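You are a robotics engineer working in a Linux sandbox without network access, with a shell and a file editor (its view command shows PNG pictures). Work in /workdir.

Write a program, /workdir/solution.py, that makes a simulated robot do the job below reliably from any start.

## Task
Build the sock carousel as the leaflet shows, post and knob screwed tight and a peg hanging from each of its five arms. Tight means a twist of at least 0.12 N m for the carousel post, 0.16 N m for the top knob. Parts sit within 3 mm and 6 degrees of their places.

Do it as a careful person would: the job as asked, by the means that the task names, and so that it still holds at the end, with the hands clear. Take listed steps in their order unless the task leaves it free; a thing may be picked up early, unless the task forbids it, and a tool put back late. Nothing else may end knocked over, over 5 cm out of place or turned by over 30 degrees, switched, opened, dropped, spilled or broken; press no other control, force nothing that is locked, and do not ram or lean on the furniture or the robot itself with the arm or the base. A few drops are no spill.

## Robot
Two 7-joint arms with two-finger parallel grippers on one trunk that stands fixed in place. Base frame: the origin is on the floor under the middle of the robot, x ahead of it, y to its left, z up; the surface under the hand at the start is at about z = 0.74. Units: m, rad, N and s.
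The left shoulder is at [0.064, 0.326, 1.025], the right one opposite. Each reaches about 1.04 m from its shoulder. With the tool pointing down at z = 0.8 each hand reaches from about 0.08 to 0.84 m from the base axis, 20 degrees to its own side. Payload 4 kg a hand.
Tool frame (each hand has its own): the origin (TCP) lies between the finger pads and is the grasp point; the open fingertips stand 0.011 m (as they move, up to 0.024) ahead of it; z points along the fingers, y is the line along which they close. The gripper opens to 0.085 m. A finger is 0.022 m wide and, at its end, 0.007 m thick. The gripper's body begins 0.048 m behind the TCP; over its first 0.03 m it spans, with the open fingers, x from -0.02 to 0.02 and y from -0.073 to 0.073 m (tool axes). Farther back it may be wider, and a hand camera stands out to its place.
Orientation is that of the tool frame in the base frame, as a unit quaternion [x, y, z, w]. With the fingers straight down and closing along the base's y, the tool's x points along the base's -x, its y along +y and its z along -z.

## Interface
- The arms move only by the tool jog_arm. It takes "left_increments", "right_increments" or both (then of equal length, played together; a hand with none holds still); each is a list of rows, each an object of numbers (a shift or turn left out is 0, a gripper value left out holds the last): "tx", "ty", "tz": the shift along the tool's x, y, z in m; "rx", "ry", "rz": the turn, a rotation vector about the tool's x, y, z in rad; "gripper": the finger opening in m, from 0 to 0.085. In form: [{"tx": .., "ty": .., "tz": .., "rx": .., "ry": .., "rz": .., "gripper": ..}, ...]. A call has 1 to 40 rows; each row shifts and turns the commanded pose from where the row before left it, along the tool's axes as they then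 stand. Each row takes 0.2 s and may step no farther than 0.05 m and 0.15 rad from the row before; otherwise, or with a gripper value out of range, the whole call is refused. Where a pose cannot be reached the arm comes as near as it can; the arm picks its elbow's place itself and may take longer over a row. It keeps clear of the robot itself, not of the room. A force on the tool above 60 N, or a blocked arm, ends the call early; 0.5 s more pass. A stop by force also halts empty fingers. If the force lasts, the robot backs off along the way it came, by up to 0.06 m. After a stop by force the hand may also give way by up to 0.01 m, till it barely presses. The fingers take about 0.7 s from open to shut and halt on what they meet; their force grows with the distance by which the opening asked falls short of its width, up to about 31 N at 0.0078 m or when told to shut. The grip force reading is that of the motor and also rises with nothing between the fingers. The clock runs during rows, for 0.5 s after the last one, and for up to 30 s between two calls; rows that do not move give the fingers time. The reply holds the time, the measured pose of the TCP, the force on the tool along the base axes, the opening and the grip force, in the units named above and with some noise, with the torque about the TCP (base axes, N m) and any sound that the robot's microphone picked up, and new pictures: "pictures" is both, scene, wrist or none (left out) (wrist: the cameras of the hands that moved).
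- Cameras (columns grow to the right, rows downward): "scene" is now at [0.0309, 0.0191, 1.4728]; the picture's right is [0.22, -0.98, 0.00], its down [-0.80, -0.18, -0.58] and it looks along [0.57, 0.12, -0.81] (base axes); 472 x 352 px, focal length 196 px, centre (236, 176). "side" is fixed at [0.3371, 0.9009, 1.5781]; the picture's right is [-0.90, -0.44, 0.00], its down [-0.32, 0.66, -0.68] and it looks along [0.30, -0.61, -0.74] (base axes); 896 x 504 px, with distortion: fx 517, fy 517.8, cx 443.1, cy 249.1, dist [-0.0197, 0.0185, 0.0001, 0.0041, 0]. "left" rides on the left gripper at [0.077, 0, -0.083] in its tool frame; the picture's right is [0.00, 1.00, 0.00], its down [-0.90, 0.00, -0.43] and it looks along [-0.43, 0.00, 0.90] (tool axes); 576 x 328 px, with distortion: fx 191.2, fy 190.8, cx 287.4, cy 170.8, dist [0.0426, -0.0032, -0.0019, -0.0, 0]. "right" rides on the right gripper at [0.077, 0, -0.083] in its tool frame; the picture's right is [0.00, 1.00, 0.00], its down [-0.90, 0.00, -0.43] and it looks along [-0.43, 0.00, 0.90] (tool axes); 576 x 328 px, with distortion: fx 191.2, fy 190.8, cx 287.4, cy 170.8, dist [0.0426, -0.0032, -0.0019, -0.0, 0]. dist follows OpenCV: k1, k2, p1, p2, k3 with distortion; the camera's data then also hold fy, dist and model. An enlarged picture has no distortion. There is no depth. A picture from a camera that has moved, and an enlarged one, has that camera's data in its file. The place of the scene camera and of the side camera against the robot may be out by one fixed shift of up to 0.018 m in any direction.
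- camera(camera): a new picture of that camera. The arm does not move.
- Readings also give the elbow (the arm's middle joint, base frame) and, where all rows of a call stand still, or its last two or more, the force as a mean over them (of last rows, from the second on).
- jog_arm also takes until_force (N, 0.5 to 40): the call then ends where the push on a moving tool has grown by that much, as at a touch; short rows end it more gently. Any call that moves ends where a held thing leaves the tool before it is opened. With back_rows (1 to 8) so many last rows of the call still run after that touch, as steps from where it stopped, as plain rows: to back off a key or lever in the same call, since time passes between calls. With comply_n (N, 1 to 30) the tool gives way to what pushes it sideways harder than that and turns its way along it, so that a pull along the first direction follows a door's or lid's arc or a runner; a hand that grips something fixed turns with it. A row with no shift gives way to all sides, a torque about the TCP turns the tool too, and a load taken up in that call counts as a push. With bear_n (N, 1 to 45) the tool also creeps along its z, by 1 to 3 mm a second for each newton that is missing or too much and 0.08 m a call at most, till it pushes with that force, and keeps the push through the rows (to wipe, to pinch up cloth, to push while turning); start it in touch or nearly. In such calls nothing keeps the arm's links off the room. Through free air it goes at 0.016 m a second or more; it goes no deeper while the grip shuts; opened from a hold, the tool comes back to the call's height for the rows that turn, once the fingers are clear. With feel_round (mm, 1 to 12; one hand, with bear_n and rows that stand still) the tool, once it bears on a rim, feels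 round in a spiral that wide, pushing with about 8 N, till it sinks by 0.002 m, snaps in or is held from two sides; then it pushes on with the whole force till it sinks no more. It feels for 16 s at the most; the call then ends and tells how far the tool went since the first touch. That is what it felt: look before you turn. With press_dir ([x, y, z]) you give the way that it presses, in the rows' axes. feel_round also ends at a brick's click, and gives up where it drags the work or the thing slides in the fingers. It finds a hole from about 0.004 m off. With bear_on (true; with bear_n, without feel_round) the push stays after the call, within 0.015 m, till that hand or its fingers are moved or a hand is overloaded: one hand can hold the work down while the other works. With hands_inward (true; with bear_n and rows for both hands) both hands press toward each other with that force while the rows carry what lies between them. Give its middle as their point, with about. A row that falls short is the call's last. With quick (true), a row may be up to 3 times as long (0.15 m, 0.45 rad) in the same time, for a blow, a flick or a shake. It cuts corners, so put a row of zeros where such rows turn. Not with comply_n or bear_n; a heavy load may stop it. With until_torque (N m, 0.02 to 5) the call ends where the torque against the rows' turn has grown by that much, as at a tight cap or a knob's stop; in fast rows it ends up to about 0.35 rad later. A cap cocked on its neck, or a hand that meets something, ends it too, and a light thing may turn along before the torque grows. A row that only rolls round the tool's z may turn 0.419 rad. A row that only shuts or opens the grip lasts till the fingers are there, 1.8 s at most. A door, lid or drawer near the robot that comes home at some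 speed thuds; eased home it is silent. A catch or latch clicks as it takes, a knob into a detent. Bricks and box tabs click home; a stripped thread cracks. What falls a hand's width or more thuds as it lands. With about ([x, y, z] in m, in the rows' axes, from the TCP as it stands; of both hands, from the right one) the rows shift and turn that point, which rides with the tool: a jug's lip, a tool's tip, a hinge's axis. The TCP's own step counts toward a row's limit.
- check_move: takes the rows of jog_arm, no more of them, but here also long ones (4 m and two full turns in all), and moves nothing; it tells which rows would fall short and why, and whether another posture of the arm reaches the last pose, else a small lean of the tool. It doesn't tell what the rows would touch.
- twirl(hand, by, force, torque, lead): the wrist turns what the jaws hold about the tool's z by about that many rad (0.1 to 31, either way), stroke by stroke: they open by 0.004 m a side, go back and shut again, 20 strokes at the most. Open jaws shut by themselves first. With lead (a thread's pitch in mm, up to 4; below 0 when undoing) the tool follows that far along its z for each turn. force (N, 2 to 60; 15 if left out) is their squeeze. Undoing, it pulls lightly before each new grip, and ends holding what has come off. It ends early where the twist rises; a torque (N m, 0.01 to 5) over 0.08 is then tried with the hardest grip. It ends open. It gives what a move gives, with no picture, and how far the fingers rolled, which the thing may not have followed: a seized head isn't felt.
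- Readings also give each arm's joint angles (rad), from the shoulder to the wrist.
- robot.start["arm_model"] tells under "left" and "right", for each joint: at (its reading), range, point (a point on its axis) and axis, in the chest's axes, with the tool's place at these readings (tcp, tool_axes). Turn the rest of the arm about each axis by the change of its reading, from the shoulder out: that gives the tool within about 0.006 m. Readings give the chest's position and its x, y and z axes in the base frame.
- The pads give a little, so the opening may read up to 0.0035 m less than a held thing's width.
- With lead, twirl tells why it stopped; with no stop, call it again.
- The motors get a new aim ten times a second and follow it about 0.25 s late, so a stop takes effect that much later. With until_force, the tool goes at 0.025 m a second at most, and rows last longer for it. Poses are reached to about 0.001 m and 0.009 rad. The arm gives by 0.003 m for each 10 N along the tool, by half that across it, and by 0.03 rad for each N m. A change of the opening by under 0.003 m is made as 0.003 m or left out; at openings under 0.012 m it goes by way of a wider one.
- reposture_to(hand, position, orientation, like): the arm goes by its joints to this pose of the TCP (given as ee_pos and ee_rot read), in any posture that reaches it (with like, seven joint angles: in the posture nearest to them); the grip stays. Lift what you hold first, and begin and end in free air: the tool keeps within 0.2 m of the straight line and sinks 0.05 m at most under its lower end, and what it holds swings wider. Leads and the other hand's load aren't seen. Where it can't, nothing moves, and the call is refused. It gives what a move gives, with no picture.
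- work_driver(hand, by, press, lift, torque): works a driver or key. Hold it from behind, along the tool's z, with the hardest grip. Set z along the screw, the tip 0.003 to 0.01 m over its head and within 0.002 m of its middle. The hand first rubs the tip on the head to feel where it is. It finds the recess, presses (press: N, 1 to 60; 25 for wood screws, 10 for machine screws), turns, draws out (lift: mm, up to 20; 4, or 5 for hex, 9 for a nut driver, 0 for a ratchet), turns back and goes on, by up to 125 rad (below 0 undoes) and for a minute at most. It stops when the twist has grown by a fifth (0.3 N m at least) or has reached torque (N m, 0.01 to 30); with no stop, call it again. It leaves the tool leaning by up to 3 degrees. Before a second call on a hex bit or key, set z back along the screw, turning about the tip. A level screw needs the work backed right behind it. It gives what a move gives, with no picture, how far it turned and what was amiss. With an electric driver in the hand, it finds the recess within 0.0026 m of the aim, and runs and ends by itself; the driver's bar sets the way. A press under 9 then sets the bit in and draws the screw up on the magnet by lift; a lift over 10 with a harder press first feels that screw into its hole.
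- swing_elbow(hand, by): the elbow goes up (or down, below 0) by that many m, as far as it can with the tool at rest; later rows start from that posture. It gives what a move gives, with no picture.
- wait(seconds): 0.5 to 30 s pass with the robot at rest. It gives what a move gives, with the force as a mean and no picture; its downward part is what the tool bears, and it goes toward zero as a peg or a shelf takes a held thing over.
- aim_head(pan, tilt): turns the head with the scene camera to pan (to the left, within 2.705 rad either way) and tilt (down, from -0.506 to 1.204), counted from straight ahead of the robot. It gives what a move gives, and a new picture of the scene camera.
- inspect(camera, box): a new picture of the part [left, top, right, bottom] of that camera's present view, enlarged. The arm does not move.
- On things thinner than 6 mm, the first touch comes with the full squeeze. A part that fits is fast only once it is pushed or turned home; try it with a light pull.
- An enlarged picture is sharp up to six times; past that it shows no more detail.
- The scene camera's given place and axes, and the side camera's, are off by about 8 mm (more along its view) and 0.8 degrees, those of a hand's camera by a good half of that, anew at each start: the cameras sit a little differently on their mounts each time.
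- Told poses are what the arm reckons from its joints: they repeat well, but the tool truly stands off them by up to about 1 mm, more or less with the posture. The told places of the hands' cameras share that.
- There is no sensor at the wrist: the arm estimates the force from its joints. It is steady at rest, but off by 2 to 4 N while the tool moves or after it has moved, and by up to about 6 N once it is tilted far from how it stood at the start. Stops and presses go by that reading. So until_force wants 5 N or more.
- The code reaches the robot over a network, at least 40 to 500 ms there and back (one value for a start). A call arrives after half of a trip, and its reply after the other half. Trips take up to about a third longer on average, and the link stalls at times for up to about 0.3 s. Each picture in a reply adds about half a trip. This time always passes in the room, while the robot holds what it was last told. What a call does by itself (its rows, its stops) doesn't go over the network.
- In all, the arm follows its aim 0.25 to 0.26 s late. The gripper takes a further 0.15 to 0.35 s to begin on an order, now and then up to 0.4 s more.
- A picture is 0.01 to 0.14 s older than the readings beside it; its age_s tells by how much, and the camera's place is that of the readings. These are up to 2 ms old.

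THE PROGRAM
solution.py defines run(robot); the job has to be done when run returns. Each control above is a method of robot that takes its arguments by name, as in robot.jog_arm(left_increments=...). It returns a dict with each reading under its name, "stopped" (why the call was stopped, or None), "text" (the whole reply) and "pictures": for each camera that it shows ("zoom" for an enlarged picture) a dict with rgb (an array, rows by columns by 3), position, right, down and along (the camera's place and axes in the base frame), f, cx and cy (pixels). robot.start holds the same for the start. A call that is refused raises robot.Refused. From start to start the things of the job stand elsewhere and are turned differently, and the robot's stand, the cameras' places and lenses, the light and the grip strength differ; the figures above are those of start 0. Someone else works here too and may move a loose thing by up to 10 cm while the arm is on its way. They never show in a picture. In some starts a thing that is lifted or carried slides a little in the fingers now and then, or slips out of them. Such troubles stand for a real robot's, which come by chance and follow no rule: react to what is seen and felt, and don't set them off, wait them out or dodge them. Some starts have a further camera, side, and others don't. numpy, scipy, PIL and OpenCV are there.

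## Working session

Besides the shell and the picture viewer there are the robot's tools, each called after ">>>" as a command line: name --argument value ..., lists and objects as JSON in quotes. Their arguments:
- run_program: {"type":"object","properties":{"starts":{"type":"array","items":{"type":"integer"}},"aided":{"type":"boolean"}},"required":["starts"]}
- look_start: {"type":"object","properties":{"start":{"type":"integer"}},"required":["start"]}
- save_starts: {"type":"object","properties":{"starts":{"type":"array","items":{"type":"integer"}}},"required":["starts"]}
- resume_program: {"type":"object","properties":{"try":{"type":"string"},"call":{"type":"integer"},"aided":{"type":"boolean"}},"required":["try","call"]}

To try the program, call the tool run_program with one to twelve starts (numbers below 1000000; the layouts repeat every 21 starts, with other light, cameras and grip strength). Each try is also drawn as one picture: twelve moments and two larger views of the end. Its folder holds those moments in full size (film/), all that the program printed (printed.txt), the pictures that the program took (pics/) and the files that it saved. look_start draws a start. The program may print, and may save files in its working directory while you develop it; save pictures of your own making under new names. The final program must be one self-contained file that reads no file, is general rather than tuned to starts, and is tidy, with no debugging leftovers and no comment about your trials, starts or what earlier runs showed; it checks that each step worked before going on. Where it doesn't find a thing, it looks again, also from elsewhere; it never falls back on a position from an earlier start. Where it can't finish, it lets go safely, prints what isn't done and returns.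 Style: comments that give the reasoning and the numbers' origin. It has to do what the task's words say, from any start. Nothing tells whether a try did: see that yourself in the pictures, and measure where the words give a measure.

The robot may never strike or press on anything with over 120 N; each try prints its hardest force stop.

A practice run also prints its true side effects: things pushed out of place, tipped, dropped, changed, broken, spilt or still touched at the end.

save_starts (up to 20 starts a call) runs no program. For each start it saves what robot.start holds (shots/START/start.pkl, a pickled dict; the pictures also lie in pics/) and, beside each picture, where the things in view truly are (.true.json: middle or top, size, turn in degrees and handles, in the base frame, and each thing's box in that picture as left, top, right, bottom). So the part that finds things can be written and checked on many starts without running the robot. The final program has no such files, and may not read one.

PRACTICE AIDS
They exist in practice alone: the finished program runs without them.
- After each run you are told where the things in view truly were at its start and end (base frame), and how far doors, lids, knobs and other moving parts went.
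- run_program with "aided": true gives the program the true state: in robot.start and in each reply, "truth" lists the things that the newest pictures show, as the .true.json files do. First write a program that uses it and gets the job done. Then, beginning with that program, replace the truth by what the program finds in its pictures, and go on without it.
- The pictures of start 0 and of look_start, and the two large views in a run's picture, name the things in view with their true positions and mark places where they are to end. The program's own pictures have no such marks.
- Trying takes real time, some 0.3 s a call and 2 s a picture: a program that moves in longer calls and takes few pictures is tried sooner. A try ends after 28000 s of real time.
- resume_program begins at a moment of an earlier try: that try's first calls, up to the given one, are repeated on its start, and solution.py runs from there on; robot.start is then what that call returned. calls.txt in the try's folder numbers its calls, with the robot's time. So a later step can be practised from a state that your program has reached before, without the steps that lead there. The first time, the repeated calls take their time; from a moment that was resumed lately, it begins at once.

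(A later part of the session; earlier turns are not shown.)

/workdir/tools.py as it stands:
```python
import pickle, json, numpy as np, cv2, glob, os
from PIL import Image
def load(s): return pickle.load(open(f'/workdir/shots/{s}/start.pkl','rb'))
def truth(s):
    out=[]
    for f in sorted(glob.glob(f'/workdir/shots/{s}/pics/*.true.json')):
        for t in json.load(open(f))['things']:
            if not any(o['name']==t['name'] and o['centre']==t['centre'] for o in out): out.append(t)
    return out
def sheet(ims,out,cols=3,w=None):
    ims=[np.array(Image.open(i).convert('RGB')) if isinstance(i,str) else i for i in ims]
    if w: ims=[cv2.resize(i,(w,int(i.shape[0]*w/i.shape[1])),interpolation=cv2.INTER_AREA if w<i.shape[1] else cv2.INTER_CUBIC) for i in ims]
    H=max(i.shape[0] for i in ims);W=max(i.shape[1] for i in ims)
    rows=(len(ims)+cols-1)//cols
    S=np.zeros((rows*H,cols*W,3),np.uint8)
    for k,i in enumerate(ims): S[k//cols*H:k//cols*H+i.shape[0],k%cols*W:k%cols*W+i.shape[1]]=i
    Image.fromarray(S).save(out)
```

```bash
cd /workdir; cat src/80_handling.py src/90_job.py; cat devhook.py brief.sh
```

```text
# ---------------------------------------------------------------- handling

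TOUCH = 7.0  # N; the force reading wanders by up to 4 N while the tool moves
SEATED = 3 * MM  # heights are known to about 1.5 mm each from the camera and from the arm
# Where to aim when a part does not go in. The narrowest mouth, the knob's, takes it from about 0.8 mm off,
# which rings of six round the seen place cover without a gap. At no offset, it is looked at afresh.
PECKS = [0 * UP] + [r * MM * about_z(np.radians(first + a))[:, 0] for r, first in (
    (0, 0), (1.2, 0), (0, 0), (2.1, 30), (2.4, 0)) for a in ((0, 180, 60, 240, 120, 300) if r else (0,))]


class Handler(Explorer):
    """Picks things up and puts them in their seats, looking again before each contact."""

    attempt = None  # the move that is under way

    def approach(self, move):
        """Brings the hand before its thing and looks; gives the move as it has to be made now, if there is one."""
        for _ in range(4):
            hand, thing, self.attempt = move.hand, move.thing, move
            pose = thing.pose @ move.grasp
            self.work_with(hand)
            hand.set_fingers(move.opening)
            self.travel(hand, backed(pose, LOOK_BACK), pose, pose.shifted(move.way_out[-1]))
            self.world.observe(hand.photo(thing.middle, thing.shape.radius + 0.035))
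            seen = [t for t in self.world.lying(thing.kind)
                    if t.score > 0.3 and np.linalg.norm(t.middle - thing.middle) < 0.04]
            if not seen:
                self.world.forget(thing)
                self.find(thing.kind, thing.middle)
                return None
            move = move.again(min(seen, key=lambda t: np.linalg.norm(t.middle - thing.middle)))
            if not move:
                return None
            distance, angle = hand.pose.gap(backed(move.thing.pose @ move.grasp, LOOK_BACK))
            if move.hand is hand and distance < 0.04 and angle < 0.4:
                return move
        raise Trouble(f"the {thing.kind.name} looks different from every side")

    def pinch(self, hand, pose, width, opening):
        """Goes in along the fingers and shuts them; draws back again unless they hold something of that width."""
        if abs(hand.opening - opening) > 2 * MM:
            hand.set_fingers(opening)
        if hand.pose.gap(backed(pose, LOOK_BACK))[0] > 8 * MM or hand.pose.gap(pose)[1] > 0.1:
            hand.settle(backed(pose, LOOK_BACK))
        hand.settle(backed(pose, 0.03))
        stopped = hand.jog(pose, step=5 * MM, until_force=10)["stopped"]
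        if not stopped or hand.pose.gap(pose)[0] < 2 * MM:
            hand.set_fingers(0)
        if not hand.grips(width):
            hand.set_fingers(opening)
            hand.jog(backed(hand.pose, LOOK_BACK))
            raise Trouble("the fingers did not get round the part")

    def pick(self, move):
        hand, thing = move.hand, move.thing
        pose = thing.pose @ move.grasp
        self.pinch(hand, pose, move.width, move.opening)
        self.world.forget(thing)
        # The pads centre the thing between them; along them it stays where it lay.
        held = hand.pose.inv() @ thing.pose
        hand.load, hand.load_width = Thing(thing.kind, move.grasp.inv()), move.width
        hand.load.pose.p[::2] = held.p[::2]
        hand.origin = Seat(None, thing.pose.shifted(move.way_out[-1] * [1, 1, 0]), move.way_out[-1][2] - LIFT,
                           rest=thing.rest)
        hand.jog(*[pose.shifted(shift) for shift in move.way_out], step=0.012)
        hand.check_load()

    def measure_load(self, hand, close_up=None):
        """Finds how a part sits in the fingers: it may have slid or swung between them."""
        held, axes = hand.held, hand.pose.R
        view = hand.photo(held.middle, 0.8 * held.shape.radius + 8 * MM)
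        firm = search(view, held.shape, held.pose, (1.5, 0.8, 1, 0.8, 1.5, 0.8), axes)
        slid = search(view, held.shape, held.pose, (9, 1, 9, 1, 16, 2), axes)
        seen = slid if slid.support > firm.support + 0.08 else firm
        if close_up:
            seen = fit([view, close_up], held.shape, seen.pose, (1, 0.6, 0.6, 0.6, 1, 0.6), axes, 1.5 * MM)
        hand.load.pose = view.tool.inv() @ seen.pose

    def present(self, hand, seat):
        """Holds a part near its seat and finds both in one picture, so that the camera's errors cancel."""
        self.travel(hand, *self.planner.outlook(hand, seat))
        hand.check_load()
        nose, host = hand.load.kind.nose, seat.host
        view = hand.photo((seat.pose(nose) + seat.depth * UP + hand.held.pose(nose)) / 2, 0.04)
        self.measure_load(hand, view)
        view.held = [hand.held]
        seen = self.world.sight(view, host)
        if seen.support < 0.3:
            raise Trouble(f"the {host.kind.name} is not where it was")
        self.world.follow(host, seen.pose)

    def lower(self, hand, seat, offset=0 * UP):
        """Lowers the held part toward its seat until it touches; gives how far above the seat it stopped."""
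        goal = (seat.pose @ Pose(offset)) @ hand.load.pose.inv()
        entry = goal.shifted((seat.depth + HOVER) * UP)
        if hand.pose.gap(entry)[0] > 8 * MM:
            hand.jog(entry.shifted(max(hand.pose.p[2] - entry.p[2], 0) * UP))
        hand.settle(entry)
        hand.jog(goal.shifted(-SEATED * UP), step=2 * MM, until_force=TOUCH)
        return hand.pose.p[2] - goal.p[2]

    def push(self, hand):
        """Bears down on the held part, giving way sideways, for as long as it sinks; gives how far that was."""
        start, sunk = hand.pose.p[2], np.inf
        while sunk > 1.5 * MM and hand.grips(hand.load_width):
            before = hand.pose.p[2]
            hand.play([{"tz": 0.0}] * 8, bear_n=10, comply_n=4, press_dir=(-hand.pose.R[2]).tolist())
            sunk = before - hand.pose.p[2]
        # The arm is left aiming deeper than it stands, and would dive when the fingers open.
        hand.settle(hand.pose)
        return start - hand.pose.p[2]

    def insert(self, hand, seat):
        """Gets the held part into its seat, as far as that goes without turning."""
        for offset in PECKS:
            if not offset.any():
                self.present(hand, seat)
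            above = self.lower(hand, seat, offset)
            hand.check_load()
            if seat.thread + SEATED / 2 < above < seat.depth - (SEATED if seat.depth > 0.02 else 0):
                # It may have caught the edge of the opening, or rub on its way down.
                above -= self.push(hand)
                hand.check_load()
            if above < min(seat.thread + SEATED, (seat.thread + seat.depth) / 2):
                return
            hand.jog(hand.pose.shifted((seat.depth + HOVER + 2 * MM - above) * UP), step=4 * MM, until_force=20)
        raise Trouble(f"the {hand.load.kind.name} does not go into its seat")

    def release(self, hand):
        if hand.opening < hand.load_width + 5 * MM:
            hand.set_fingers(hand.load_width + 10 * MM)
        hand.load = None
        hand.jog(backed(hand.pose, RETREAT), step=0.01)

    def set_down(self, hand, seat):
        """Lays the held part on the table, to be taken again."""
        kind, entry = hand.load.kind, (seat.pose @ hand.load.pose.inv()).shifted((seat.depth + HOVER) * UP)
        self.travel(hand, entry.shifted(0.025 * UP), entry)
        hand.check_load()
        self.measure_load(hand)
        self.lower(hand, seat)
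        hand.check_load()
        self.release(hand)
        self.world.loose.append(Thing(kind, seat.pose, seat.rest, 0.5))

    def carry(self, move):
        """Picks a thing up and, unless it is bound for the carousel, lays it down; gives the move that was made."""
        move = self.approach(move)
        if move:
            self.attempt = move
            self.pick(move)
            if not move.seat.host:
                self.set_down(move.hand, move.seat)
        return move

    def empty(self, hand):
        """After a setback: lays back what the fingers still hold, or looks for what they have lost."""
        lost = hand.held
        if hand.grips(hand.load_width):
            hand.jog(hand.pose.shifted(0.02 * UP), step=5 * MM, until_force=20)
            self.set_down(hand, hand.origin)
            return
        hand.load = None
        hand.set_fingers(hand.load_width + 0.02)
        self.world.tumbled.add(lost.kind)
        self.robot.wait(seconds=3)
        self.world.observe(self.look_at(np.r_[lost.middle[:2], TABLE], 0.2))

# ---------------------------------------------------------------- the job

ORDER = [POST, HUB] + [ARM] * 5 + [DISC, KNOB] + [PEG] * 5  # as on the leaflet
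PITCH = 1.25 * MM  # both threads are M8
TIGHT = 0.3  # N m; about twice what is asked, and less than the 0.5 at which the fingers slip
PEG_DROP = 9 * MM  # the fingers reach below a peg's head, so it is let go this far above the eye


class Builder(Handler):
    def seats(self, kind):
        """The free seats for a kind of part; a round one may go on any way round."""
        mounted = self.world.mounted

        def round_seats(host, x, z, depth, thread=0.0):
            return [Seat(host, Pose([x, 0, z * MM], about_z(a)), depth * MM, thread=thread * MM)
                    for a in np.arange(12) * np.pi / 6]

        if kind is POST:
            seats = round_seats(mounted(FOOT)[0], 0, 28.5, 13.5, 5)
        elif kind is ARM:
            seats = [Seat(mounted(HUB)[0], Pose(R=about_z(k * FIFTH)) @ Pose([SOCKET_RADIUS, 0, 25 * MM]), 18 * MM)
                     for k in range(5)]
        elif kind is PEG:
            seats = [seat for arm in mounted(ARM)
                     for seat in round_seats(arm, EYE_RADIUS, 12 + PEG_DROP / MM, 56 - PEG_DROP / MM)]
        else:
            seats = round_seats(mounted(POST)[0], 0, *{HUB: (125, 59), DISC: (162, 22), KNOB: (172, 12, 7)}[kind])
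        return [seat for seat in seats if all(seat.pose.gap(t.pose)[0] > 0.015 for t in mounted(kind))]

    def plan(self, kind):
        """The next move: a part straight to its seat, or into a handier lie, or a neighbour out of its way."""
        things, seats = self.find(kind), self.seats(kind)
        for way in (self.planner.best_move, self.planner.regrasp):
            moves = list(filter(None, [way(thing, seats) for thing in things]))
            if moves:
                return min(moves, key=lambda move: move.cost)
        for neighbour in self.parts_near(np.vstack([thing.skin for thing in things]), 0.06):
            move = neighbour not in things and self.planner.aside(neighbour)
            if move:
                return move
        raise Trouble(f"no {kind.name} can be taken as it lies")

    def parts_near(self, points, distance):
        """The loose parts within that distance of the points, the nearest first."""
        gaps = {t: t.distance(points).min() for t in self.world.loose if t.kind in ORDER}
        return sorted((t for t in gaps if gaps[t] < distance), key=gaps.get)

    def make_room(self):
        """Moves the parts that the growing carousel would shut in, and brings the foot within reach."""
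        planner = self.planner
        for thing in self.parts_near(planner.finished().skin, 0.25):
            if thing.kind not in (POST, HUB) and thing in self.world.loose and not planner.stays_in_reach(thing):
                move = planner.aside(thing)
                if move:
                    self.carry(move)
        while np.linalg.norm(planner.upright_shift()) > 0.012:
            self.drag_foot(planner.upright_shift())

    def drag_foot(self, shift):
        """The foot is too heavy to lift by its stud, but it slides."""
        foot = self.world.built[0]
        for thing in self.parts_near(foot.skin + shift, 5 * MM):
            move = self.planner.aside(thing)
            if not (move and self.carry(move)):
                raise Trouble(f"the {thing.kind.name} is in the foot's way")
        if self.unconfirmed([foot]):
            raise Trouble("the foot is not where it was")
        move = self.planner.best_move(foot, [Seat(None, foot.pose.shifted(shift))], [shift])
        if not move:
            raise Trouble("the foot is out of reach")
        hand, pose = move.hand, foot.pose @ move.grasp
        self.work_with(hand)
        self.travel(hand, backed(pose, LOOK_BACK), pose, pose.shifted(shift))
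        self.pinch(hand, pose, move.width, move.opening)
        hand.jog(pose.shifted(shift), step=3 * MM, until_force=30)
        foot.pose = foot.pose.shifted((hand.pose.p - pose.p) * [1, 1, 0])
        hand.settle(hand.pose)
        hand.set_fingers(move.opening)
        hand.jog(backed(hand.pose, LOOK_BACK))
        if self.unconfirmed([foot]) or np.linalg.norm(self.planner.upright_shift()) > np.linalg.norm(shift) / 2 + 0.03:
            raise Trouble("the foot has not followed the hand")

    def screw(self, hand, seat, grasp):
        """Turns the part that stands on its thread until it is tight, and ends with the fingers open."""
        start, rolled = hand.held.pose @ grasp, 0.0
        # If the part has slid in the fingers, the hand is not on its axis.
        hand.set_fingers(hand.load_width + 10 * MM)
        hand.load = None
        hand.settle(start)
        # Slipping fingers roll on without the thread, so a few more turns are allowed than it has.
        while rolled < 2 * np.pi * (seat.thread / PITCH + 4):
            reply = hand.read(self.robot.twirl(hand=hand.name, by=4 * np.pi, force=20, torque=TIGHT, lead=PITCH / MM))
            rolled += reply["fingers rolled"]
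            if reply["stopped"] and "twist" not in reply["stopped"]:
                break
            # A rub may stop one call; only a tight thread stops a new one at once.
            if reply["stopped"] and reply["fingers rolled"] < 0.5:
                return rolled * PITCH / (2 * np.pi) > seat.thread / 2
            sunk = min(rolled * PITCH / (2 * np.pi), seat.thread)
            hand.settle(Pose(start.p - sunk * UP, hand.pose.R))
        return False

    def unconfirmed(self, parts):
        """Looks at mounted parts from above, from up to three sides; gives those not seen in their places."""
        for roll in (0, 1.3, -1.3):
            if parts:
                middle = np.mean([t.middle for t in parts], axis=0)
                radius = max(np.linalg.norm(t.middle - middle) + t.shape.radius for t in parts) + 0.015
                view = self.look_at(middle, radius, 0.1 + radius, roll)
                parts = [t for t in parts if not self.world.confirm(view, t)]
        return parts

    def review(self, parts):
        """A part that is not seen in its place, and turns up on the table, has to be mounted again."""
        for part in self.unconfirmed(parts):
            kind, world = part.kind, self.world
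            world.tumbled.add(kind)
            world.built.remove(part)
            world.observe(self.look_at(np.r_[part.middle[:2], TABLE], 0.2))
            if len(world.lying(kind) + world.mounted(kind)) < ORDER.count(kind):
                print(f"The {kind.name} was felt to go home, but cannot be made out in the pictures.")
                world.built.append(part)

    def mount(self, kind):
        move = self.carry(self.plan(kind))
        if not (move and move.seat.host):
            return
        hand, seat = move.hand, move.seat
        self.insert(hand, seat)
        part = Thing(kind, seat.pose.shifted(-PEG_DROP * UP * (kind is PEG)))
        self.world.built.append(part)
        if seat.thread and not self.screw(hand, seat, move.grasp):
            print(f"The {kind.name} may not be tight.")
        self.release(hand)
        # The knob fixes the arms, and after the last peg everything that shows is checked once more.
        self.review([part] + self.world.mounted(ARM) * (kind is KNOB) if self.to_do() else
                    [t for t in self.world.built if t.kind in (ARM, KNOB, PEG)])

    def to_do(self):
        return [kind for k, kind in enumerate(ORDER) if len(self.world.mounted(kind)) <= ORDER[:k].count(kind)]

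    def persist(self, step):
        """Takes a step; after a setback, frees the hands and tries it again."""
        for tries_left in reversed(range(5)):
            try:
                for hand in self.hands:
                    if hand.load:
                        self.empty(hand)
                return step()
            except Trouble as trouble:
                print(f"Setback: {trouble}.")
                if self.attempt:
                    self.planner.failed.append((self.attempt.hand, self.attempt.thing.pose @ self.attempt.grasp))
                    self.attempt = None
                if not tries_left:
                    raise

    def build(self):
        self.persist(self.get_bearings)
        self.persist(self.make_room)
        # Besides the moves to the seats, a part may need two to turn it and one to free it.
        for _ in range(4 * len(ORDER)):
            if self.to_do():
                self.persist(lambda: self.mount(self.to_do()[0]))

    def withdraw(self):
        for hand in self.hands:
            for step in [self.empty] * bool(hand.load) + [self.park]:
                try:
                    step(hand)
                except Trouble as trouble:
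                    print(f"Setback: {trouble}.")


def run(robot):
    builder = Builder(robot)
    try:
        builder.build()
    except Trouble:
        print("Giving up.")
    builder.withdraw()
    left = builder.to_do()
    print(f"Not mounted: {', '.join(kind.name for kind in left)}." if left else "The carousel is built.")

# ======== development hooks
import sys, pickle, time, traceback, base64
np.set_printoptions(precision=2, suppress=True, linewidth=200)
LOG = open("log.txt", "w")
CLOCK = [0.0, 0]
def log(*a):
    print("[%6.1f #%d]" % tuple(CLOCK), *a, file=LOG, flush=True)
def _P(p): return (p.p, p.R)
KINDS = {k.name: k for k in list(globals().values()) if isinstance(k, Kind) and k is not HEM}
def dump_things(ts): return [(t.kind.name, _P(t.pose), t.rest, t.score) for t in ts]
def load_things(ds): return [Thing(KINDS[n], Pose(*p), r, s) for n, p, r, s in ds]
KNOWN = []; JOB = []; TRUTH = []; LAST = {}
def snapshot():
    j = JOB[0]; w = j.world
    return dict(stand=dump_things(w.stand), loose=dump_things(w.loose), built=dump_things(w.built), tumbled=[k.name for k in w.tumbled], extra={k: v for k, v in vars(j).items() if isinstance(v, (bool, int, float, str, set))},
                hands={h.name: dict(lens=_P(h.lens), mount=_P(h.mount), width=h.load_width, load=dump_things([h.load] if h.load else [])) for h in j.hands})
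_read = Hand.read
def read(self, reply):
    CLOCK[0] = reply["time_s"]; self.reply = reply
    return _read(self, reply)
Hand.read = read
_init = Explorer.__init__
class Counting:
    def __init__(s, r): LAST.update(r.start); s._r = r; s.start = r.start; s.Refused = r.Refused
    def __getattr__(s, n):
        f = getattr(s._r, n)
        def g(**k):
            try: rep = f(**k)
            except s.Refused as x:
                log("REFUSED", n, {a: np.round(b, 3).tolist() if a in ("position", "like") else b for a, b in k.items() if a in ("hand", "position", "like")}, x); raise
            CLOCK[1] += 1; CLOCK[0] = rep.get("time_s", CLOCK[0])
            LAST.update(rep)
            if rep.get("truth"):
                TRUTH[:] = rep["truth"]
                for t in TRUTH:
                    if not any(o["name"] == t["name"] and np.linalg.norm(np.subtract(o["centre"], t["centre"])) < 0.006 for o in KNOWN):
                        KNOWN.append(t)
                        if CLOCK[1] > 15 and t["centre"][2] < 0.8: log("SEEN", t["name"], t["centre"], t["yaw"], t["tilt"])
            h = k.get("hand") or k.get("camera") or ("left" if "left_increments" in k else "right")
            if n not in ("inspect", "camera") and h in ("left", "right"):
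                o = {a: b for a, b in k.items() if not a.endswith("increments") and a not in ("hand", "orientation", "like", "position")}
                e = "" if n != "reposture_to" else (np.array(rep[h + "_ee_pos"]) - k["position"]) * 1e3
                extra = [l for l in rep["text"].split("\n") if not l.startswith(("left_", "right_", "time_s", "chest", "head pan", "left joints", "right joints"))]
                log("  ", n[:4], h[0], o, rep[h + "_ee_pos"], e, "F", rep[h + "_wrist_force"], "Tz", rep[h + "_wrist_torque"][2], "w", rep[h + "_width"], " | ".join(extra).replace("the force on the tool changed by as much as was asked; the commanded pose now lies on the row's line, as far along as the tool got", "TOUCH")[:500])
            return rep
        return g
RESUME = None
def init(self, robot):
    r = Counting(robot)
    if RESUME:
        d = pickle.loads(base64.b64decode(RESUME)); CLOCK[1] = d["call"]
        for p in d["pictures"].values(): p["rgb"] = np.zeros((328, 576, 3))
        r.start = {**d["readings"], **robot.start, "arm_model": d["arm_model"], "pictures": d["pictures"], "chest position": d["readings"]["chest position"], "chest axes": d["readings"]["chest axes"]}
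    _init(self, r); JOB[:] = [self]
    if RESUME:
        st = d["state"]; w = self.world
        w.stand, w.loose, w.built = [load_things(st[k]) for k in ("stand", "loose", "built")]; w.tumbled = {KINDS[n] for n in st["tumbled"]}
        for h in self.hands:
            x = st["hands"][h.name]; h.lens, h.mount = Pose(*x["lens"]), Pose(*x["mount"]); h.load = (load_things(x["load"]) or [None])[0]; h.load_width = x.get("width", 0)
        for k, v in st.get("extra", {}).items(): setattr(self, k, v)
def checkpoint(tag=""):
    j = JOB[0]; s = j.robot.start
    log("CHECKPOINT", tag)
    pickle.dump(dict(call=CLOCK[1], state=snapshot(), arm_model=s["arm_model"], readings={k: v for k, v in LAST.items() if k not in ("pictures", "truth", "arm_model")},
                     pictures={n: {k: (np.asarray(v).tolist()) for k, v in s["pictures"][n].items() if k != "rgb"} for n in ("left", "right")}), open("c%04d.pkl" % CLOCK[1], "wb"))
Explorer.__init__ = init
_view = View.__init__
def view_init(self, picture, hand):
    _view(self, picture, hand); self.n = CLOCK[1]
    pic = {k: v for k, v in picture.items() if k != "rgb"}
    pickle.dump(dict(pic=pic, png=cv2.imencode(".png", picture["rgb"])[1], hand=hand.name, pose=_P(hand.pose), opening=hand.opening,
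                     state=snapshot(), truth=list(TRUTH)), open("v%04d.pkl" % CLOCK[1], "wb"))
View.__init__ = view_init
_search = search
def search(view, shape, pose, spread, *a, **k):
    r = _search(view, shape, pose, spread, *a, **k)
    if sys._getframe(1).f_code.co_name == "measure": return r
    name = next((n for n, kk in KINDS.items() if kk.shape is shape), "?")
    log("search", "v%d" % view.n, name, "moved", (r.pose(shape.middle) - pose(shape.middle)) * 1e3, np.degrees(Rotation.from_matrix(r.pose.R @ pose.R.T).as_rotvec()), "support %.2f/%d" % (r.support, r.count))
    return r
_fit_lens = fit_lens
def fit_lens(mount, sightings, guess):
    r = _fit_lens(mount, sightings, guess); d = mount.inv() @ r[0]
    if len(sightings) > 6: log("lens", (r[0].p - mount.p) * 1e3, Rotation.from_matrix(d.R).as_rotvec() * 1e3, "point", r[1] * 1e3, "miss", r[2] * 1e3)
    return r
_fit = fit
def fit(views, shape, pose, spread, *a, **k):
    r = _fit(views, shape, pose, spread, *a, **k)
    if sys._getframe(1).f_code.co_name not in ("search", "find_leaflet"):
        name = next((n for n, kk in KINDS.items() if kk.shape is shape), "?")
        log("fit   ", "v%d" % views[0].n, name, "moved", (r.pose(shape.middle) - pose(shape.middle)) * 1e3, np.degrees(Rotation.from_matrix(r.pose.R @ pose.R.T).as_rotvec()), "support %.2f/%d" % (r.support, r.count))
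    return r
def describe(m):
    a, b = m.thing.pose @ m.grasp, m.seat.pose @ m.grasp
    return "%s %s(%s %.2f) at %s grasp %s tilt %.0f/%.0f open %.0f way %d -> %s %s cost %.2f" % (m.hand.name, m.thing.kind.name, m.thing.rest, m.thing.score, m.thing.middle * 1e3, m.grasp.p * 1e3,
        np.degrees(np.arccos(-a.R[2, 2])), np.degrees(np.arccos(min(1, -b.R[2, 2]))), m.opening * 1e3, len(m.way_out), m.seat.rest or "seat", m.seat.pose.p * 1e3, m.cost)
_pick = Handler.pick
def pick(self, move):
    log("PICK", describe(move)); return _pick(self, move)
Handler.pick = pick
_tinit = Trouble.__init__
def tinit(self, *a):
    log("TROUBLE", *a); _tinit(self, *a)
Trouble.__init__ = tinit
def tr(*names):
    log("truth", [(t["name"], t["centre"], t["yaw"], t["tilt"]) for t in TRUTH if any(n in t["name"] for n in names)])
_mount = Builder.mount
def mount(self, kind):
    log("MOUNT", kind.name); n = len(self.world.built); _mount(self, kind)
    if len(self.world.built) > n: log("truth high", [(t["name"].split()[-1], t["centre"], t["yaw"], t["tilt"]) for t in TRUTH if t["centre"][2] > 0.8])
    checkpoint(("mounted " if len(self.world.built) > n else "moved ") + kind.name)
Builder.mount = mount
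_room = Builder.make_room
def make_room(self):
    if not RESUME or len(self.world.built) < 2:
        checkpoint("bearings"); _room(self); checkpoint("room")
Builder.make_room = make_room
_bear = Builder.get_bearings
def get_bearings(self):
    if not RESUME: _bear(self)
Builder.get_bearings = get_bearings
_print = print
def print(*a, **k):
    if "file" in k: return _print(*a, **k)
    log("NOTE", *a)
    if not str(a[0]).startswith("Setback"): _print(*a)
_run = run
def run(robot):
    try: _run(robot)
    except Exception as x: log(traceback.format_exc()); _print("Error", x)
    pickle.dump(snapshot(), open("end.pkl", "wb")); log("END cpu", time.process_time())
_lower = Handler.lower
def lower(self, hand, seat, offset=0 * UP):
    r = _lower(self, hand, seat, offset); log("LOWER", offset * 1e3, "above %.1f of %.1f" % (r * 1e3, seat.depth * 1e3), "nose", (seat.pose.inv()(hand.held.pose(hand.load.kind.nose)) - hand.load.kind.nose) * 1e3); return r
Handler.lower = lower
_insert = Handler.insert
def insert(self, hand, seat):
    checkpoint("holding " + hand.load.kind.name); return _insert(self, hand, seat)
Handler.insert = insert
#!/bin/bash
grep -E "PICK|LOWER|TROUBLE|REFUSED|twir|SEEN|Error|stopped|sound|bear_n|NOTE|CHECKPOINT (m|b|r)" runs/$1/log.txt | grep -v "TOUCH$" | grep -v "NOTE Setback" | sed -E "s/'press_dir': \[[^]]*\]//; s/'//g; s/\{by: [^}]*\}//; s/ +/ /g; s/CHECKPOINT/CP/; s/the twist at the wrist.*/TWIST/" | cut -c1-${2:-200}
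```

```bash
cd /workdir; grep -E "TROUBLE|SEEN|NOTE|Error|CHECKPOINT (m|b|r)|PICK|sound" runs/023_start0/log.txt | cut -c1-220 | tail -60
```

```text
[ 216.9 #79] CHECKPOINT room
[ 237.0 #83] PICK right post(lying 0.81) at [ 759.9  -229.61  753.69] grasp [-17.82  -3.79  81.63] tilt 23/70 open 42 way 1 -> upright [499.99 -59.99 740.  ] cost 3.57
[ 267.7 #96] CHECKPOINT moved post
[ 283.7 #101] PICK left post(upright 0.88) at [497.3  -58.4  831.54] grasp [  0.     0.   138.76] tilt 0/0 open 52 way 1 -> seat [681.38 138.62 768.5 ] cost 3.25
[ 477.7 #140] CHECKPOINT mounted post
[ 483.7 #143] PICK left hub(upright 0.80) at [514.45 287.71 751.85] grasp [ 0.    0.   24.15] tilt 0/0 open 80 way 1 -> seat [681.12 139.31 893.5 ] cost 0.05
[ 512.3 #158] CHECKPOINT mounted hub
[ 520.2 #161] PICK left arm(upright 0.63) at [480.25 180.52 743.23] grasp [22.25  0.   16.93] tilt 1/10 open 34 way 1 -> seat [687.15 122.35 918.5 ] cost 0.25
[ 554.4 #176] CHECKPOINT mounted arm
[ 565.2 #179] PICK left arm(upright 0.74) at [438.58 524.8  746.69] grasp [15.    0.   26.59] tilt 11/0 open 34 way 1 -> seat [666.97 150.2  918.5 ] cost 0.28
[ 592.0 #193] CHECKPOINT mounted arm
[ 602.5 #196] PICK left arm(upright 0.67) at [344.57 131.11 743.25] grasp [22.25  0.   16.93] tilt 2/10 open 34 way 1 -> seat [685.37 155.9  918.5 ] cost 0.43
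[ 714.4 #264] TROUBLE the left arm stopped on its way: None
[ 714.4 #264] NOTE Setback: the left arm stopped on its way: None.
[ 730.6 #267] SEEN carousel arm [0.345, 0.141, 0.778] -98.0 15
[ 733.7 #270] SEEN carousel arm [0.345, 0.14, 0.753] -98.0 13
[ 744.3 #276] PICK left arm(upright 0.79) at [344.6  138.15 743.41] grasp [18.14  0.   24.81] tilt 18/10 open 34 way 1 -> seat [667.7  127.03 918.5 ] cost 0.45
[ 772.0 #291] CHECKPOINT mounted arm
[ 786.9 #297] PICK left arm(on rails 0.77) at [579.02 442.35 757.45] grasp [15.    0.   26.59] tilt 1/0 open 34 way 1 -> seat [685.01 156.13 918.5 ] cost 0.27
[ 814.5 #311] CHECKPOINT mounted arm
[ 829.5 #316] PICK right arm(upright 0.78) at [539.74  29.45 743.62] grasp [17.46  0.   18.33] tilt 22/30 open 34 way 1 -> seat [698.42 141.   918.5 ] cost 0.97
[ 859.6 #332] CHECKPOINT mounted arm
[ 872.8 #336] PICK left disc(upright 0.84) at [ 429.37 -109.45  745.17] grasp [ 0.    0.   22.59] tilt 1/0 open 75 way 1 -> seat [681.29 139.41 930.5 ] cost 0.24
[ 898.8 #351] CHECKPOINT mounted disc
[ 907.8 #355] PICK left knob(upright 0.81) at [317.25 342.04 751.73] grasp [ 3.99 -1.07 27.36] tilt 20/20 open 54 way 1 -> upright [359.99 -79.99 740.  ] cost 1.36
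[ 921.1 #361] SEEN top knob [0.36, -0.08, 0.781] 15.0 1
[ 923.4 #364] SEEN top knob [0.361, -0.08, 0.756] 15.0 0
[ 928.9 #367] CHECKPOINT moved knob
[ 932.7 #370] PICK left knob(upright 0.87) at [361.23 -81.59 752.25] grasp [ 0.    0.   25.09] tilt 0/0 open 54 way 1 -> seat [681.14 139.67 940.5 ] cost 0.15
[1175.5 #402] CHECKPOINT mounted knob
[1193.8 #406] PICK right peg(lying 0.80) at [431.81   9.92 749.38] grasp [ 0.   11.94 17.02] tilt 30/50 open 48 way 1 -> seat [597.35  59.96 939.22] cost 0.90
[1227.7 #421] CHECKPOINT mounted peg
[1242.2 #426] PICK left peg(lying 0.80) at [ 622.7  -287.69  749.68] grasp [ 0.   11.94 17.02] tilt 29/50 open 48 way 1 -> seat [580.88 193.82 939.71] cost 0.92
[1278.1 #441] CHECKPOINT mounted peg
[1289.5 #445] PICK right peg(lying 0.77) at [802.18 -59.16 750.03] grasp [ 0.   11.94 17.02] tilt 30/50 open 48 way 1 -> seat [728.78  33.42 939.19] cost 1.03
[1303.0 #451] SEEN hanging peg [0.796, -0.127, 0.776] -162.0 174
[1303.0 #451] TROUBLE the right arm stopped on its way: stopped (right hand): the held thing left the tool; the commanded pose is now the measured one
[1303.0 #451] NOTE Setback: the right arm stopped on its way: stopped (right hand): the held thing left the tool; the commanded pose is now the measured one.
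[1324.3 #459] PICK left peg(lying 0.78) at [ 416.5  -208.44  749.99] grasp [ 0.   13.5  14.79] tilt 20/60 open 48 way 1 -> seat [728.78  33.42 939.19] cost 1.15
[1359.1 #474] CHECKPOINT mounted peg
[1369.8 #478] CHECKPOINT moved peg
[1397.0 #481] PICK right peg(lying 0.54) at [606.96 -46.91 748.61] grasp [  0.   18.4 -11.3] tilt 10/10 open 20 way 1 -> lying [478.58 -20.   753.66] cost 6.41
[1415.7 #487] SEEN hanging peg [0.499, -0.02, 0.78] -90.0 80
[1418.2 #490] SEEN hanging peg [0.499, -0.02, 0.755] -90.0 81
[1421.0 #492] SEEN hanging peg [0.5, -0.021, 0.749] -90.0 80
[1423.0 #493] CHECKPOINT moved peg
[1436.9 #498] PICK left peg(lying 0.77) at [499.55 -20.83 749.47] grasp [ 0.   11.94 17.02] tilt 30/50 open 48 way 1 -> seat [703.45 251.64 939.03] cost 0.91
[1476.8 #514] CHECKPOINT mounted peg
[1476.8 #514] TROUBLE no peg can be taken as it lies
[1476.8 #514] NOTE Setback: no peg can be taken as it lies.
[1476.8 #514] TROUBLE no peg can be taken as it lies
[1476.8 #514] NOTE Setback: no peg can be taken as it lies.
[1476.8 #514] TROUBLE no peg can be taken as it lies
[1476.8 #514] NOTE Setback: no peg can be taken as it lies.
[1476.8 #514] TROUBLE no peg can be taken as it lies
[1476.8 #514] NOTE Setback: no peg can be taken as it lies.
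[1476.8 #514] TROUBLE no peg can be taken as it lies
[1476.8 #514] NOTE Setback: no peg can be taken as it lies.
[1476.8 #514] NOTE Giving up.
[1510.5 #515] NOTE Not mounted: peg.
```

```bash
cd /workdir; grep -E "TROUBLE|SEEN|NOTE|Error|CHECKPOINT (m|b|r)|PICK|sound" runs/023_start1/log.txt | cut -c1-220 | tail -60
```

```text
[ 242.9 #83] SEEN locking disc [0.361, 0.121, 0.773] 45.0 1
[ 245.7 #86] SEEN locking disc [0.36, 0.12, 0.748] 44.0 1
[ 265.8 #93] PICK left knob(upright 0.84) at [758.68 145.4  752.31] grasp [-2.1  0.  27.9] tilt 10/10 open 54 way 1 -> upright [440.01 320.01 740.  ] cost 0.10
[ 284.7 #99] SEEN top knob [0.44, 0.32, 0.78] -148.0 0
[ 287.1 #102] SEEN top knob [0.44, 0.319, 0.756] -148.0 1
[ 309.5 #109] PICK right arm(upright 0.83) at [821.88  61.72 744.56] grasp [21.54  0.   18.33] tilt 38/40 open 34 way 1 -> upright [ 374.63 -256.07  758.93] cost 0.82
[ 330.7 #115] SEEN carousel arm [0.407, -0.3, 0.747] -66.0 10
[ 332.8 #118] TROUBLE the right arm stopped on its way: None
[ 332.8 #118] NOTE Setback: the right arm stopped on its way: None.
[ 335.0 #119] SEEN carousel arm [0.43, -0.287, 0.75] -66.0 90
[ 348.8 #122] CHECKPOINT bearings
[ 348.8 #122] CHECKPOINT room
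[ 378.6 #127] CHECKPOINT moved post
[ 417.1 #136] CHECKPOINT moved post
[ 443.1 #141] CHECKPOINT moved post
[ 481.7 #150] CHECKPOINT moved post
[ 521.4 #159] CHECKPOINT moved post
[ 539.7 #162] PICK right post(lying 0.57) at [785.61 -17.76 753.8 ] grasp [-13.7   0.   86.5] tilt 39/50 open 42 way 1 -> upright [439.99 -19.99 740.  ] cost 2.13
[ 569.8 #174] CHECKPOINT moved post
[ 585.9 #179] PICK left post(upright 0.86) at [438.61 -17.13 831.7 ] grasp [  0.     0.   138.76] tilt 0/0 open 52 way 1 -> seat [608.52  46.15 768.5 ] cost 3.25
[ 713.8 #268] TROUBLE the post does not go into its seat
[ 713.8 #268] NOTE Setback: the post does not go into its seat.
[ 738.1 #279] PICK left post(upright 0.86) at [439.29 -16.14 831.18] grasp [  0.     0.   138.76] tilt 0/0 open 52 way 1 -> seat [607.9   45.77 768.5 ] cost 3.26
[ 902.6 #299] CHECKPOINT mounted post
[ 907.8 #302] PICK left hub(upright 0.83) at [661.06 234.51 752.11] grasp [ 0.    0.   24.15] tilt 0/0 open 80 way 1 -> seat [608.43  46.41 893.5 ] cost 0.05
[ 941.5 #316] CHECKPOINT mounted hub
[ 948.3 #319] PICK left arm(upright 0.65) at [481.03 468.34 744.53] grasp [22.25  0.   16.93] tilt 0/10 open 34 way 1 -> seat [604.4   27.73 918.5 ] cost 0.24
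[ 984.1 #334] CHECKPOINT mounted arm
[ 999.2 #339] PICK right arm(upright 0.67) at [474.18 209.4  743.48] grasp [15.    0.   26.59] tilt 9/0 open 34 way 1 -> seat [590.22  43.74 918.5 ] cost 0.28
[1025.5 #355] CHECKPOINT mounted arm
[1044.2 #360] PICK left arm(upright 0.78) at [441.67 -80.7  742.62] grasp [15.    0.   26.59] tilt 9/0 open 34 way 1 -> seat [599.05  61.94 918.5 ] cost 0.27
[1247.9 #482] TROUBLE the arm does not go into its seat
[1247.9 #482] NOTE Setback: the arm does not go into its seat.
[1274.4 #495] PICK left arm(upright 0.65) at [442.28 -80.66 743.94] grasp [20.55  0.   16.48] tilt 10/20 open 34 way 1 -> seat [620.57  58.1  918.5 ] cost 0.35
[1307.1 #511] CHECKPOINT mounted arm
[1322.9 #515] PICK right arm(on its left 0.86) at [ 428.1  -285.99  747.92] grasp [ 51.73 -20.46   7.  ] tilt 25/90 open 34 way 1 -> seat [624.26  37.99 918.5 ] cost 3.55
[1389.8 #547] CHECKPOINT mounted arm
[1407.1 #554] PICK left arm(upright 0.77) at [780.2  277.07 742.82] grasp [17.27  0.   19.89] tilt 18/20 open 34 way 1 -> upright [490.73 -80.   758.93] cost 1.79
[1442.2 #568] CHECKPOINT moved arm
[1445.5 #571] CHECKPOINT moved arm
[1462.0 #576] PICK right peg(lying 0.83) at [ 370.9  -157.75  749.01] grasp [ 0.   15.59  7.  ] tilt 9/10 open 48 way 1 -> lying [ 361.45 -210.71  753.66] cost 0.17
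[1475.4 #581] SEEN hanging peg [0.382, -0.196, 0.766] -48.0 48
[1478.2 #584] SEEN hanging peg [0.389, -0.195, 0.753] -52.0 75
[1483.2 #587] CHECKPOINT moved arm
[1497.7 #592] PICK left peg(lying 0.82) at [387.87  11.06 749.07] grasp [ 0.   15.59  7.  ] tilt 11/10 open 48 way 1 -> lying [418.55  30.71 753.66] cost 0.13
[1508.3 #597] SEEN hanging peg [0.4, 0.02, 0.779] 120.0 81
[1511.1 #600] SEEN hanging peg [0.4, 0.021, 0.754] 120.0 79
[1516.1 #603] CHECKPOINT moved arm
[1516.1 #603] TROUBLE no arm can be taken as it lies
[1516.1 #603] NOTE Setback: no arm can be taken as it lies.
[1516.1 #603] TROUBLE no arm can be taken as it lies
[1516.1 #603] NOTE Setback: no arm can be taken as it lies.
[1516.1 #603] TROUBLE no arm can be taken as it lies
[1516.1 #603] NOTE Setback: no arm can be taken as it lies.
[1516.1 #603] TROUBLE no arm can be taken as it lies
[1516.1 #603] NOTE Setback: no arm can be taken as it lies.
[1516.1 #603] TROUBLE no arm can be taken as it lies
[1516.1 #603] NOTE Setback: no arm can be taken as it lies.
[1516.1 #603] NOTE Giving up.
[1533.6 #605] NOTE Not mounted: arm, disc, knob, peg, peg, peg, peg, peg.
```

```bash
cd /workdir; awk '/#445\] PICK/,/#459\] PICK/' runs/023_start0/log.txt | cut -c1-260; ls runs/023_start0 | head -30; ls runs/023_start0/film
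```

```text
[1289.5 #445] PICK right peg(lying 0.77) at [802.18 -59.16 750.03] grasp [ 0.   11.94 17.02] tilt 30/50 open 48 way 1 -> seat [728.78  33.42 939.19] cost 1.03
[1291.7 #446]    repo r {} [0.7636, -0.0926, 0.7952] [-0.02 -0.48  0.26] F [0.6, -1.7, -0.8] Tz 0.26 w 0.0475 
[1293.9 #447]    jog_ r {'until_force': 10} [0.7744, -0.0818, 0.769]  F [1.7, -1.3, 0.4] Tz 0.35 w 0.0475 
[1295.6 #448]    jog_ r {} [0.7744, -0.0818, 0.7693]  F [1.6, -1.3, 0.4] Tz 0.35 w 0.0264 
[1297.8 #449]    jog_ r {} [0.7745, -0.0823, 0.8485]  F [0.5, -1.4, -1.4] Tz 0.25 w 0.0264 
[1297.8 #449] CHECKPOINT holding peg
[1297.8 #449] REFUSED reposture_to {'hand': 'right', 'position': [0.746, -0.025, 1.022], 'like': [0.003, 1.02, -0.341, 0.673, -0.58, 1.271, -1.706]} it found no way there; nothing moved
[1301.6 #450]    repo r {} [0.7574, -0.0785, 0.8934] [ 0.09 -0.09  0.17] F [1.2, -2.2, -1.2] Tz 0.25 w 0.0264 
[1303.0 #451] SEEN hanging peg [0.796, -0.127, 0.776] -162.0 174
[1303.0 #451]    repo r {} [0.7565, -0.0761, 0.8988] [  10.46  -50.65 -123.33] F [0.5, -1.1, -0.2] Tz 0.14 w 0.0 stopped (right hand): the held thing left the tool; the commanded pose is now the measured one
[1303.0 #451] TROUBLE the right arm stopped on its way: stopped (right hand): the held thing left the tool; the commanded pose is now the measured one
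[1303.0 #451] NOTE Setback: the right arm stopped on its way: stopped (right hand): the held thing left the tool; the commanded pose is now the measured one.
[1304.4 #452]    jog_ r {} [0.7566, -0.0761, 0.8991]  F [0.6, -0.9, -0.5] Tz 0.16 w 0.046 
[1308.0 #453]    wait r {'seconds': 3} [0.7566, -0.0761, 0.8991]  F [0.5, -0.9, -0.5] Tz 0.16 w 0.046 
[1310.9 #454]    repo r {} [0.715, -0.0955, 0.9303] [0.17 0.5  0.25] F [0.8, -1.2, 0.7] Tz -0.02 w 0.046 
[1310.9 #455] MOUNT peg
[1318.6 #456]    repo r {} [0.4394, -0.4202, 1.1201] [-0.6 -0.2  0.1] F [-0.5, -1.6, 1.7] Tz 0.05 w 0.046 
[1319.8 #457]    jog_ l {} [0.4404, 0.4199, 1.1197]  F [1.0, -0.5, -0.6] Tz -0.02 w 0.0475 
[1324.3 #458]    repo l {} [0.3926, -0.1445, 0.8634] [ 0.15 -0.63 -0.19] F [2.2, 2.8, 1.2] Tz -0.24 w 0.0475 
[1324.3 #459] PICK left peg(lying 0.78) at [ 416.5  -208.44  749.99] grasp [ 0.   13.5  14.79] tilt 20/60 open 48 way 1 -> seat [728.78  33.42 939.19] cost 1.15
c0054.pkl
c0079.pkl
c0096.pkl
c0105.pkl
c0140.pkl
c0147.pkl
c0158.pkl
c0165.pkl
c0176.pkl
c0183.pkl
c0193.pkl
c0200.pkl
c0281.pkl
c0291.pkl
c0301.pkl
c0311.pkl
c0320.pkl
c0332.pkl
c0340.pkl
c0351.pkl
c0367.pkl
c0374.pkl
c0402.pkl
c0410.pkl
c0421.pkl
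c0430.pkl
c0441.pkl
c0449.pkl
c0463.pkl
c0474.pkl
00_0s.png
01_30s.png
02_102s.png
03_132s.png
04_228s.png
05_292s.png
06_499s.png
07_618s.png
08_849s.png
09_1090s.png
10_1428s.png
11_1511s.png
```

```bash
cd /workdir; cat show.py dev.py ex/dry.py ex/s5.py
```

```text
from dev import *
run=sys.argv[1] if os.path.exists(sys.argv[1]) else 'runs/'+sys.argv[1]
ns=[int(a) for a in sys.argv[2:] if a.isdigit()];raw='raw' in sys.argv
allv=sorted(int(os.path.basename(f)[1:5]) for f in glob.glob(run+'/v*.pkl'))
ims=[];os.path.exists('v/a.png') and os.remove('v/a.png')
for n in ns:
    v=V(run,n);later=[m for m in allv if m>n]
    st=pickle.load(open(f'{run}/v{later[0]:04d}.pkl','rb'))['state'] if later and 'before' not in sys.argv else (v.state if 'before' in sys.argv else last_state(run))
    w=world_of(st);ts=w.things()
    ld=load_things(st['hands'][v.hand.name]['load'])
    if ld and v.hand.load: ts=ts+[Thing(ld[0].kind,v.tool@ld[0].pose)]
    s=520/v.rgb.shape[1]
    im=overlay(v,[] if raw else ts,s,hiders=ts)
    cv2.putText(im,str(n),(5,20),0,0.6,(255,255,0),2);ims.append(im)
sheet(ims,'v/a.png',cols=min(3,len(ims)))
from tools import *
import time,sys
exec(''.join(open(f).read() for f in sorted(glob.glob('/workdir/src/*.py'))))
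np.set_printoptions(precision=2,suppress=True,linewidth=200)
KINDS = {k.name: k for k in list(globals().values()) if isinstance(k, Kind) and k is not HEM}
def load_things(ds): return [Thing(KINDS[n], Pose(*p), r, s) for n, p, r, s in ds]
class FH: pass
def world_of(st):
    w=World();w.stand,w.loose,w.built=[load_things(st[k]) for k in('stand','loose','built')];w.tumbled={KINDS[n] for n in st['tumbled']};return w
def last_state(run):
    f=f'{run}/end.pkl'
    return pickle.load(open(f,'rb')) if os.path.exists(f) else pickle.load(open(sorted(glob.glob(run+'/v*.pkl'))[-1],'rb'))['state']
def getview(f,final=True):
    d=pickle.load(open(f,'rb'));h=FH();h.name=d['hand'];h.pose=Pose(*d['pose']);h.opening=d['opening']
    st=(last_state(os.path.dirname(f)) if final else d['state'])['hands'][h.name];h.mount=Pose(*st['mount']);h.lens=Pose(*st['lens'])
    ld=load_things(d['state']['hands'][h.name]['load']);h.load=ld[0] if ld else None;h.held=h.load and Thing(h.load.kind,h.pose@h.load.pose)
    pic=dict(d['pic'],rgb=cv2.imdecode(d['png'],1));v=View(pic,h);v.rgb=pic['rgb'];v.world=world_of(d['state']);v.truth=d['truth'];v.pic=pic;v.state=d['state'];return v
def V(run,n):
    if not os.path.exists(run): run='runs/'+run
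    return getview(f'{run}/v{n:04d}.pkl')
def overlay(v,things,s=1.5,hiders=(),colours=None):
    im=cv2.resize(v.rgb,None,fx=s,fy=s,interpolation=cv2.INTER_CUBIC);c=v.camera
    for k,t in enumerate(things):
        P,T=v.edges(t.shape,t.pose,[h for h in hiders if h is not t])
        for u in (c.project(t.pose(P))+0.5)*s-0.5: cv2.circle(im,tuple(np.round(u*8).astype(int).tolist()),6,colours[k] if colours else (255,0,255),-1,cv2.LINE_AA,3)
    return im
class _R: pass
def resume(f):
    d=pickle.load(open(f,'rb'));r=_R()
    for p in d["pictures"].values(): p["rgb"]=np.zeros((328,576,3))
    r.start={**d['readings'],'arm_model':d['arm_model'],'pictures':d['pictures']}
    j=Builder(r);st=d['state'];j.world=j.planner.world=world_of(st)
    for h in j.hands:
        x=st["hands"][h.name]; h.lens,h.mount=Pose(*x["lens"]),Pose(*x["mount"]); h.load=(load_things(x["load"]) or [None])[0]; h.load_width=x.get("width",0)
    return j
# planning-only run of the whole job
from ex.q7 import *
def dry(b,verbose=True):
    w=b.world;P=b.planner;out=[]
    def say(*a): out.append(' '.join(map(str,a)))
    def travel(hand,*run):
        rd=P.road(hand,*run);hand.pose,hand.joints=rd[-1]
    def at(hand,pose):
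        q=hand.chain.solve(pose);hand.pose=pose
        if q is not None: hand.joints=q
    b.travel=travel
    b.find=lambda kind,near=None:w.lying(kind) or (_ for _ in ()).throw(Trouble('none '+kind.name))
    for h in b.hands: h.photo=lambda *a:None
    def carry(m):
        say(describe(m));h=m.hand;pose=m.thing.pose@m.grasp;b.work_with(h);h.opening=m.opening
        travel(h,backed(pose,LOOK_BACK),pose,pose.shifted(m.way_out[-1]));at(h,pose.shifted(m.way_out[-1]));w.forget(m.thing)
        h.load=Thing(m.thing.kind,m.grasp.inv());h.opening=h.load_width=m.width
        goal=m.seat.pose@m.grasp
        if m.seat.host: travel(h,*P.outlook(h,m.seat))
        else: travel(h,goal.shifted(.029*UP),goal.shifted(HOVER*UP));w.loose.append(Thing(m.thing.kind,m.seat.pose,m.seat.rest,.5))
        h.load=None;h.opening+=.01;at(h,backed(goal,RETREAT));return m
    b.carry=carry
    def drag(shift):
        f=w.built[0]
        for t in b.parts_near(f.skin+shift,.005): carry(P.aside(t))
        m=P.best_move(f,[Seat(None,f.pose.shifted(shift))],[shift]);say('drag',describe(m));assert m;f.pose=f.pose.shifted(shift)
    b.drag_foot=drag
    b.insert=lambda *a:None;b.screw=lambda *a:True;b.release=lambda h:None
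    def review(parts):
        middle=np.mean([t.middle for t in parts],axis=0);radius=max(np.linalg.norm(t.middle-middle)+t.shape.radius for t in parts)+.015
        b.look_at(middle,radius,.1+radius)
    b.review=review
    try:
        b.make_room()
        for _ in range(30):
            if b.to_do(): b.mount(b.to_do()[0])
    except Trouble as x: say('TROUBLE',x,[(t.kind.name,t.rest,(t.middle*1e3).round()) for t in w.lying(b.to_do()[0])])
    return out,b.to_do()
def builder(a):
    if a.isdigit():
        j=cached(f'runs/010_start{a}');b=Builder.__new__(Builder);b.__dict__=j.__dict__;return b
    return resume(a)
if __name__=='__main__':
    for a in sys.argv[1:]:
        if a=='-v': continue
        t0=time.time();b=builder(a);out,left=dry(b)
        print(a,'moves',len(out),'left',len(left),'%.0fs'%(time.time()-t0),flush=True)
        print(*['   '+o for o in (out if '-v' in sys.argv else out[-2:] if left else [])],sep='\n',end='\n' if left or '-v' in sys.argv else '',flush=True)
from ex.dry import *
def explain(b,t):
    w=b.world;P=b.planner;way=P.way_out(t)
    print(t.kind.name,t.rest,t.middle*1e3,'axis',t.pose.R[:,2],'way',way and np.array(way)*1e3,'near',[(o.kind.name,round(o.distance(t.skin).min()*1e3)) for o in w.things([t]) if o.distance(t.skin).min()<.06])
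    if way is None: return
    points,axes,widths,costs=grasps(t.kind);R=t.pose.R@axes;tilt=np.degrees(np.arccos(-R[:,2,2]));pc=P.pick_costs(t.kind,[t.pose],way[-1])[:,0]
    for g in np.nonzero(np.isfinite(pc).any(0))[0]:
        gr=lambda o,a:Pose(points[g]+axes[g]@[a*np.sign(R[g,2,0]),0,o-fingertip(widths[g])],axes[g])
        pose=t.pose@gr(*HOLDS[-1 if tilt[g]>25 else -3]);op=min(widths[g]+.012,.085)
        who=lambda p,o,ts:'%.1f %s'%min((P.gap(*P.bodies(p,o)[0],x.skin)*1e3,x.kind.name) for x in ts)
        print('  w%.0f tilt %.0f'%(widths[g]*1e3,tilt[g]),pc[:,g],''.join('x' if P.opening_at(t,gr(*h),widths[g],way,.0025) else '.' for h in HOLDS),'h %.1f %.1f'%(P.height(pose,widths[g])*1e3,P.height(pose,op)*1e3),'|',who(pose,op,w.things()),'|',who(backed(pose,.1),op,w.things()),'|',who(pose.shifted(way[-1]),widths[g],w.things([t])))
if __name__=='__main__':
  for a,xy in [('0',(606,-48)),('3',(873,-83)),('4',(634,-71)),('5',(810,-181)),('10',(762,-321))]:
    b=builder(a);t=min(b.world.lying(PEG),key=lambda t:np.linalg.norm(t.middle[:2]*1e3-xy));explain(b,t)
    print('  spots',[(s[0].pose(PEG.shape.middle)[:2]*1e3).round().tolist() for s in itertools.islice(b.planner.free_seats(t,['lying']),12)])
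```

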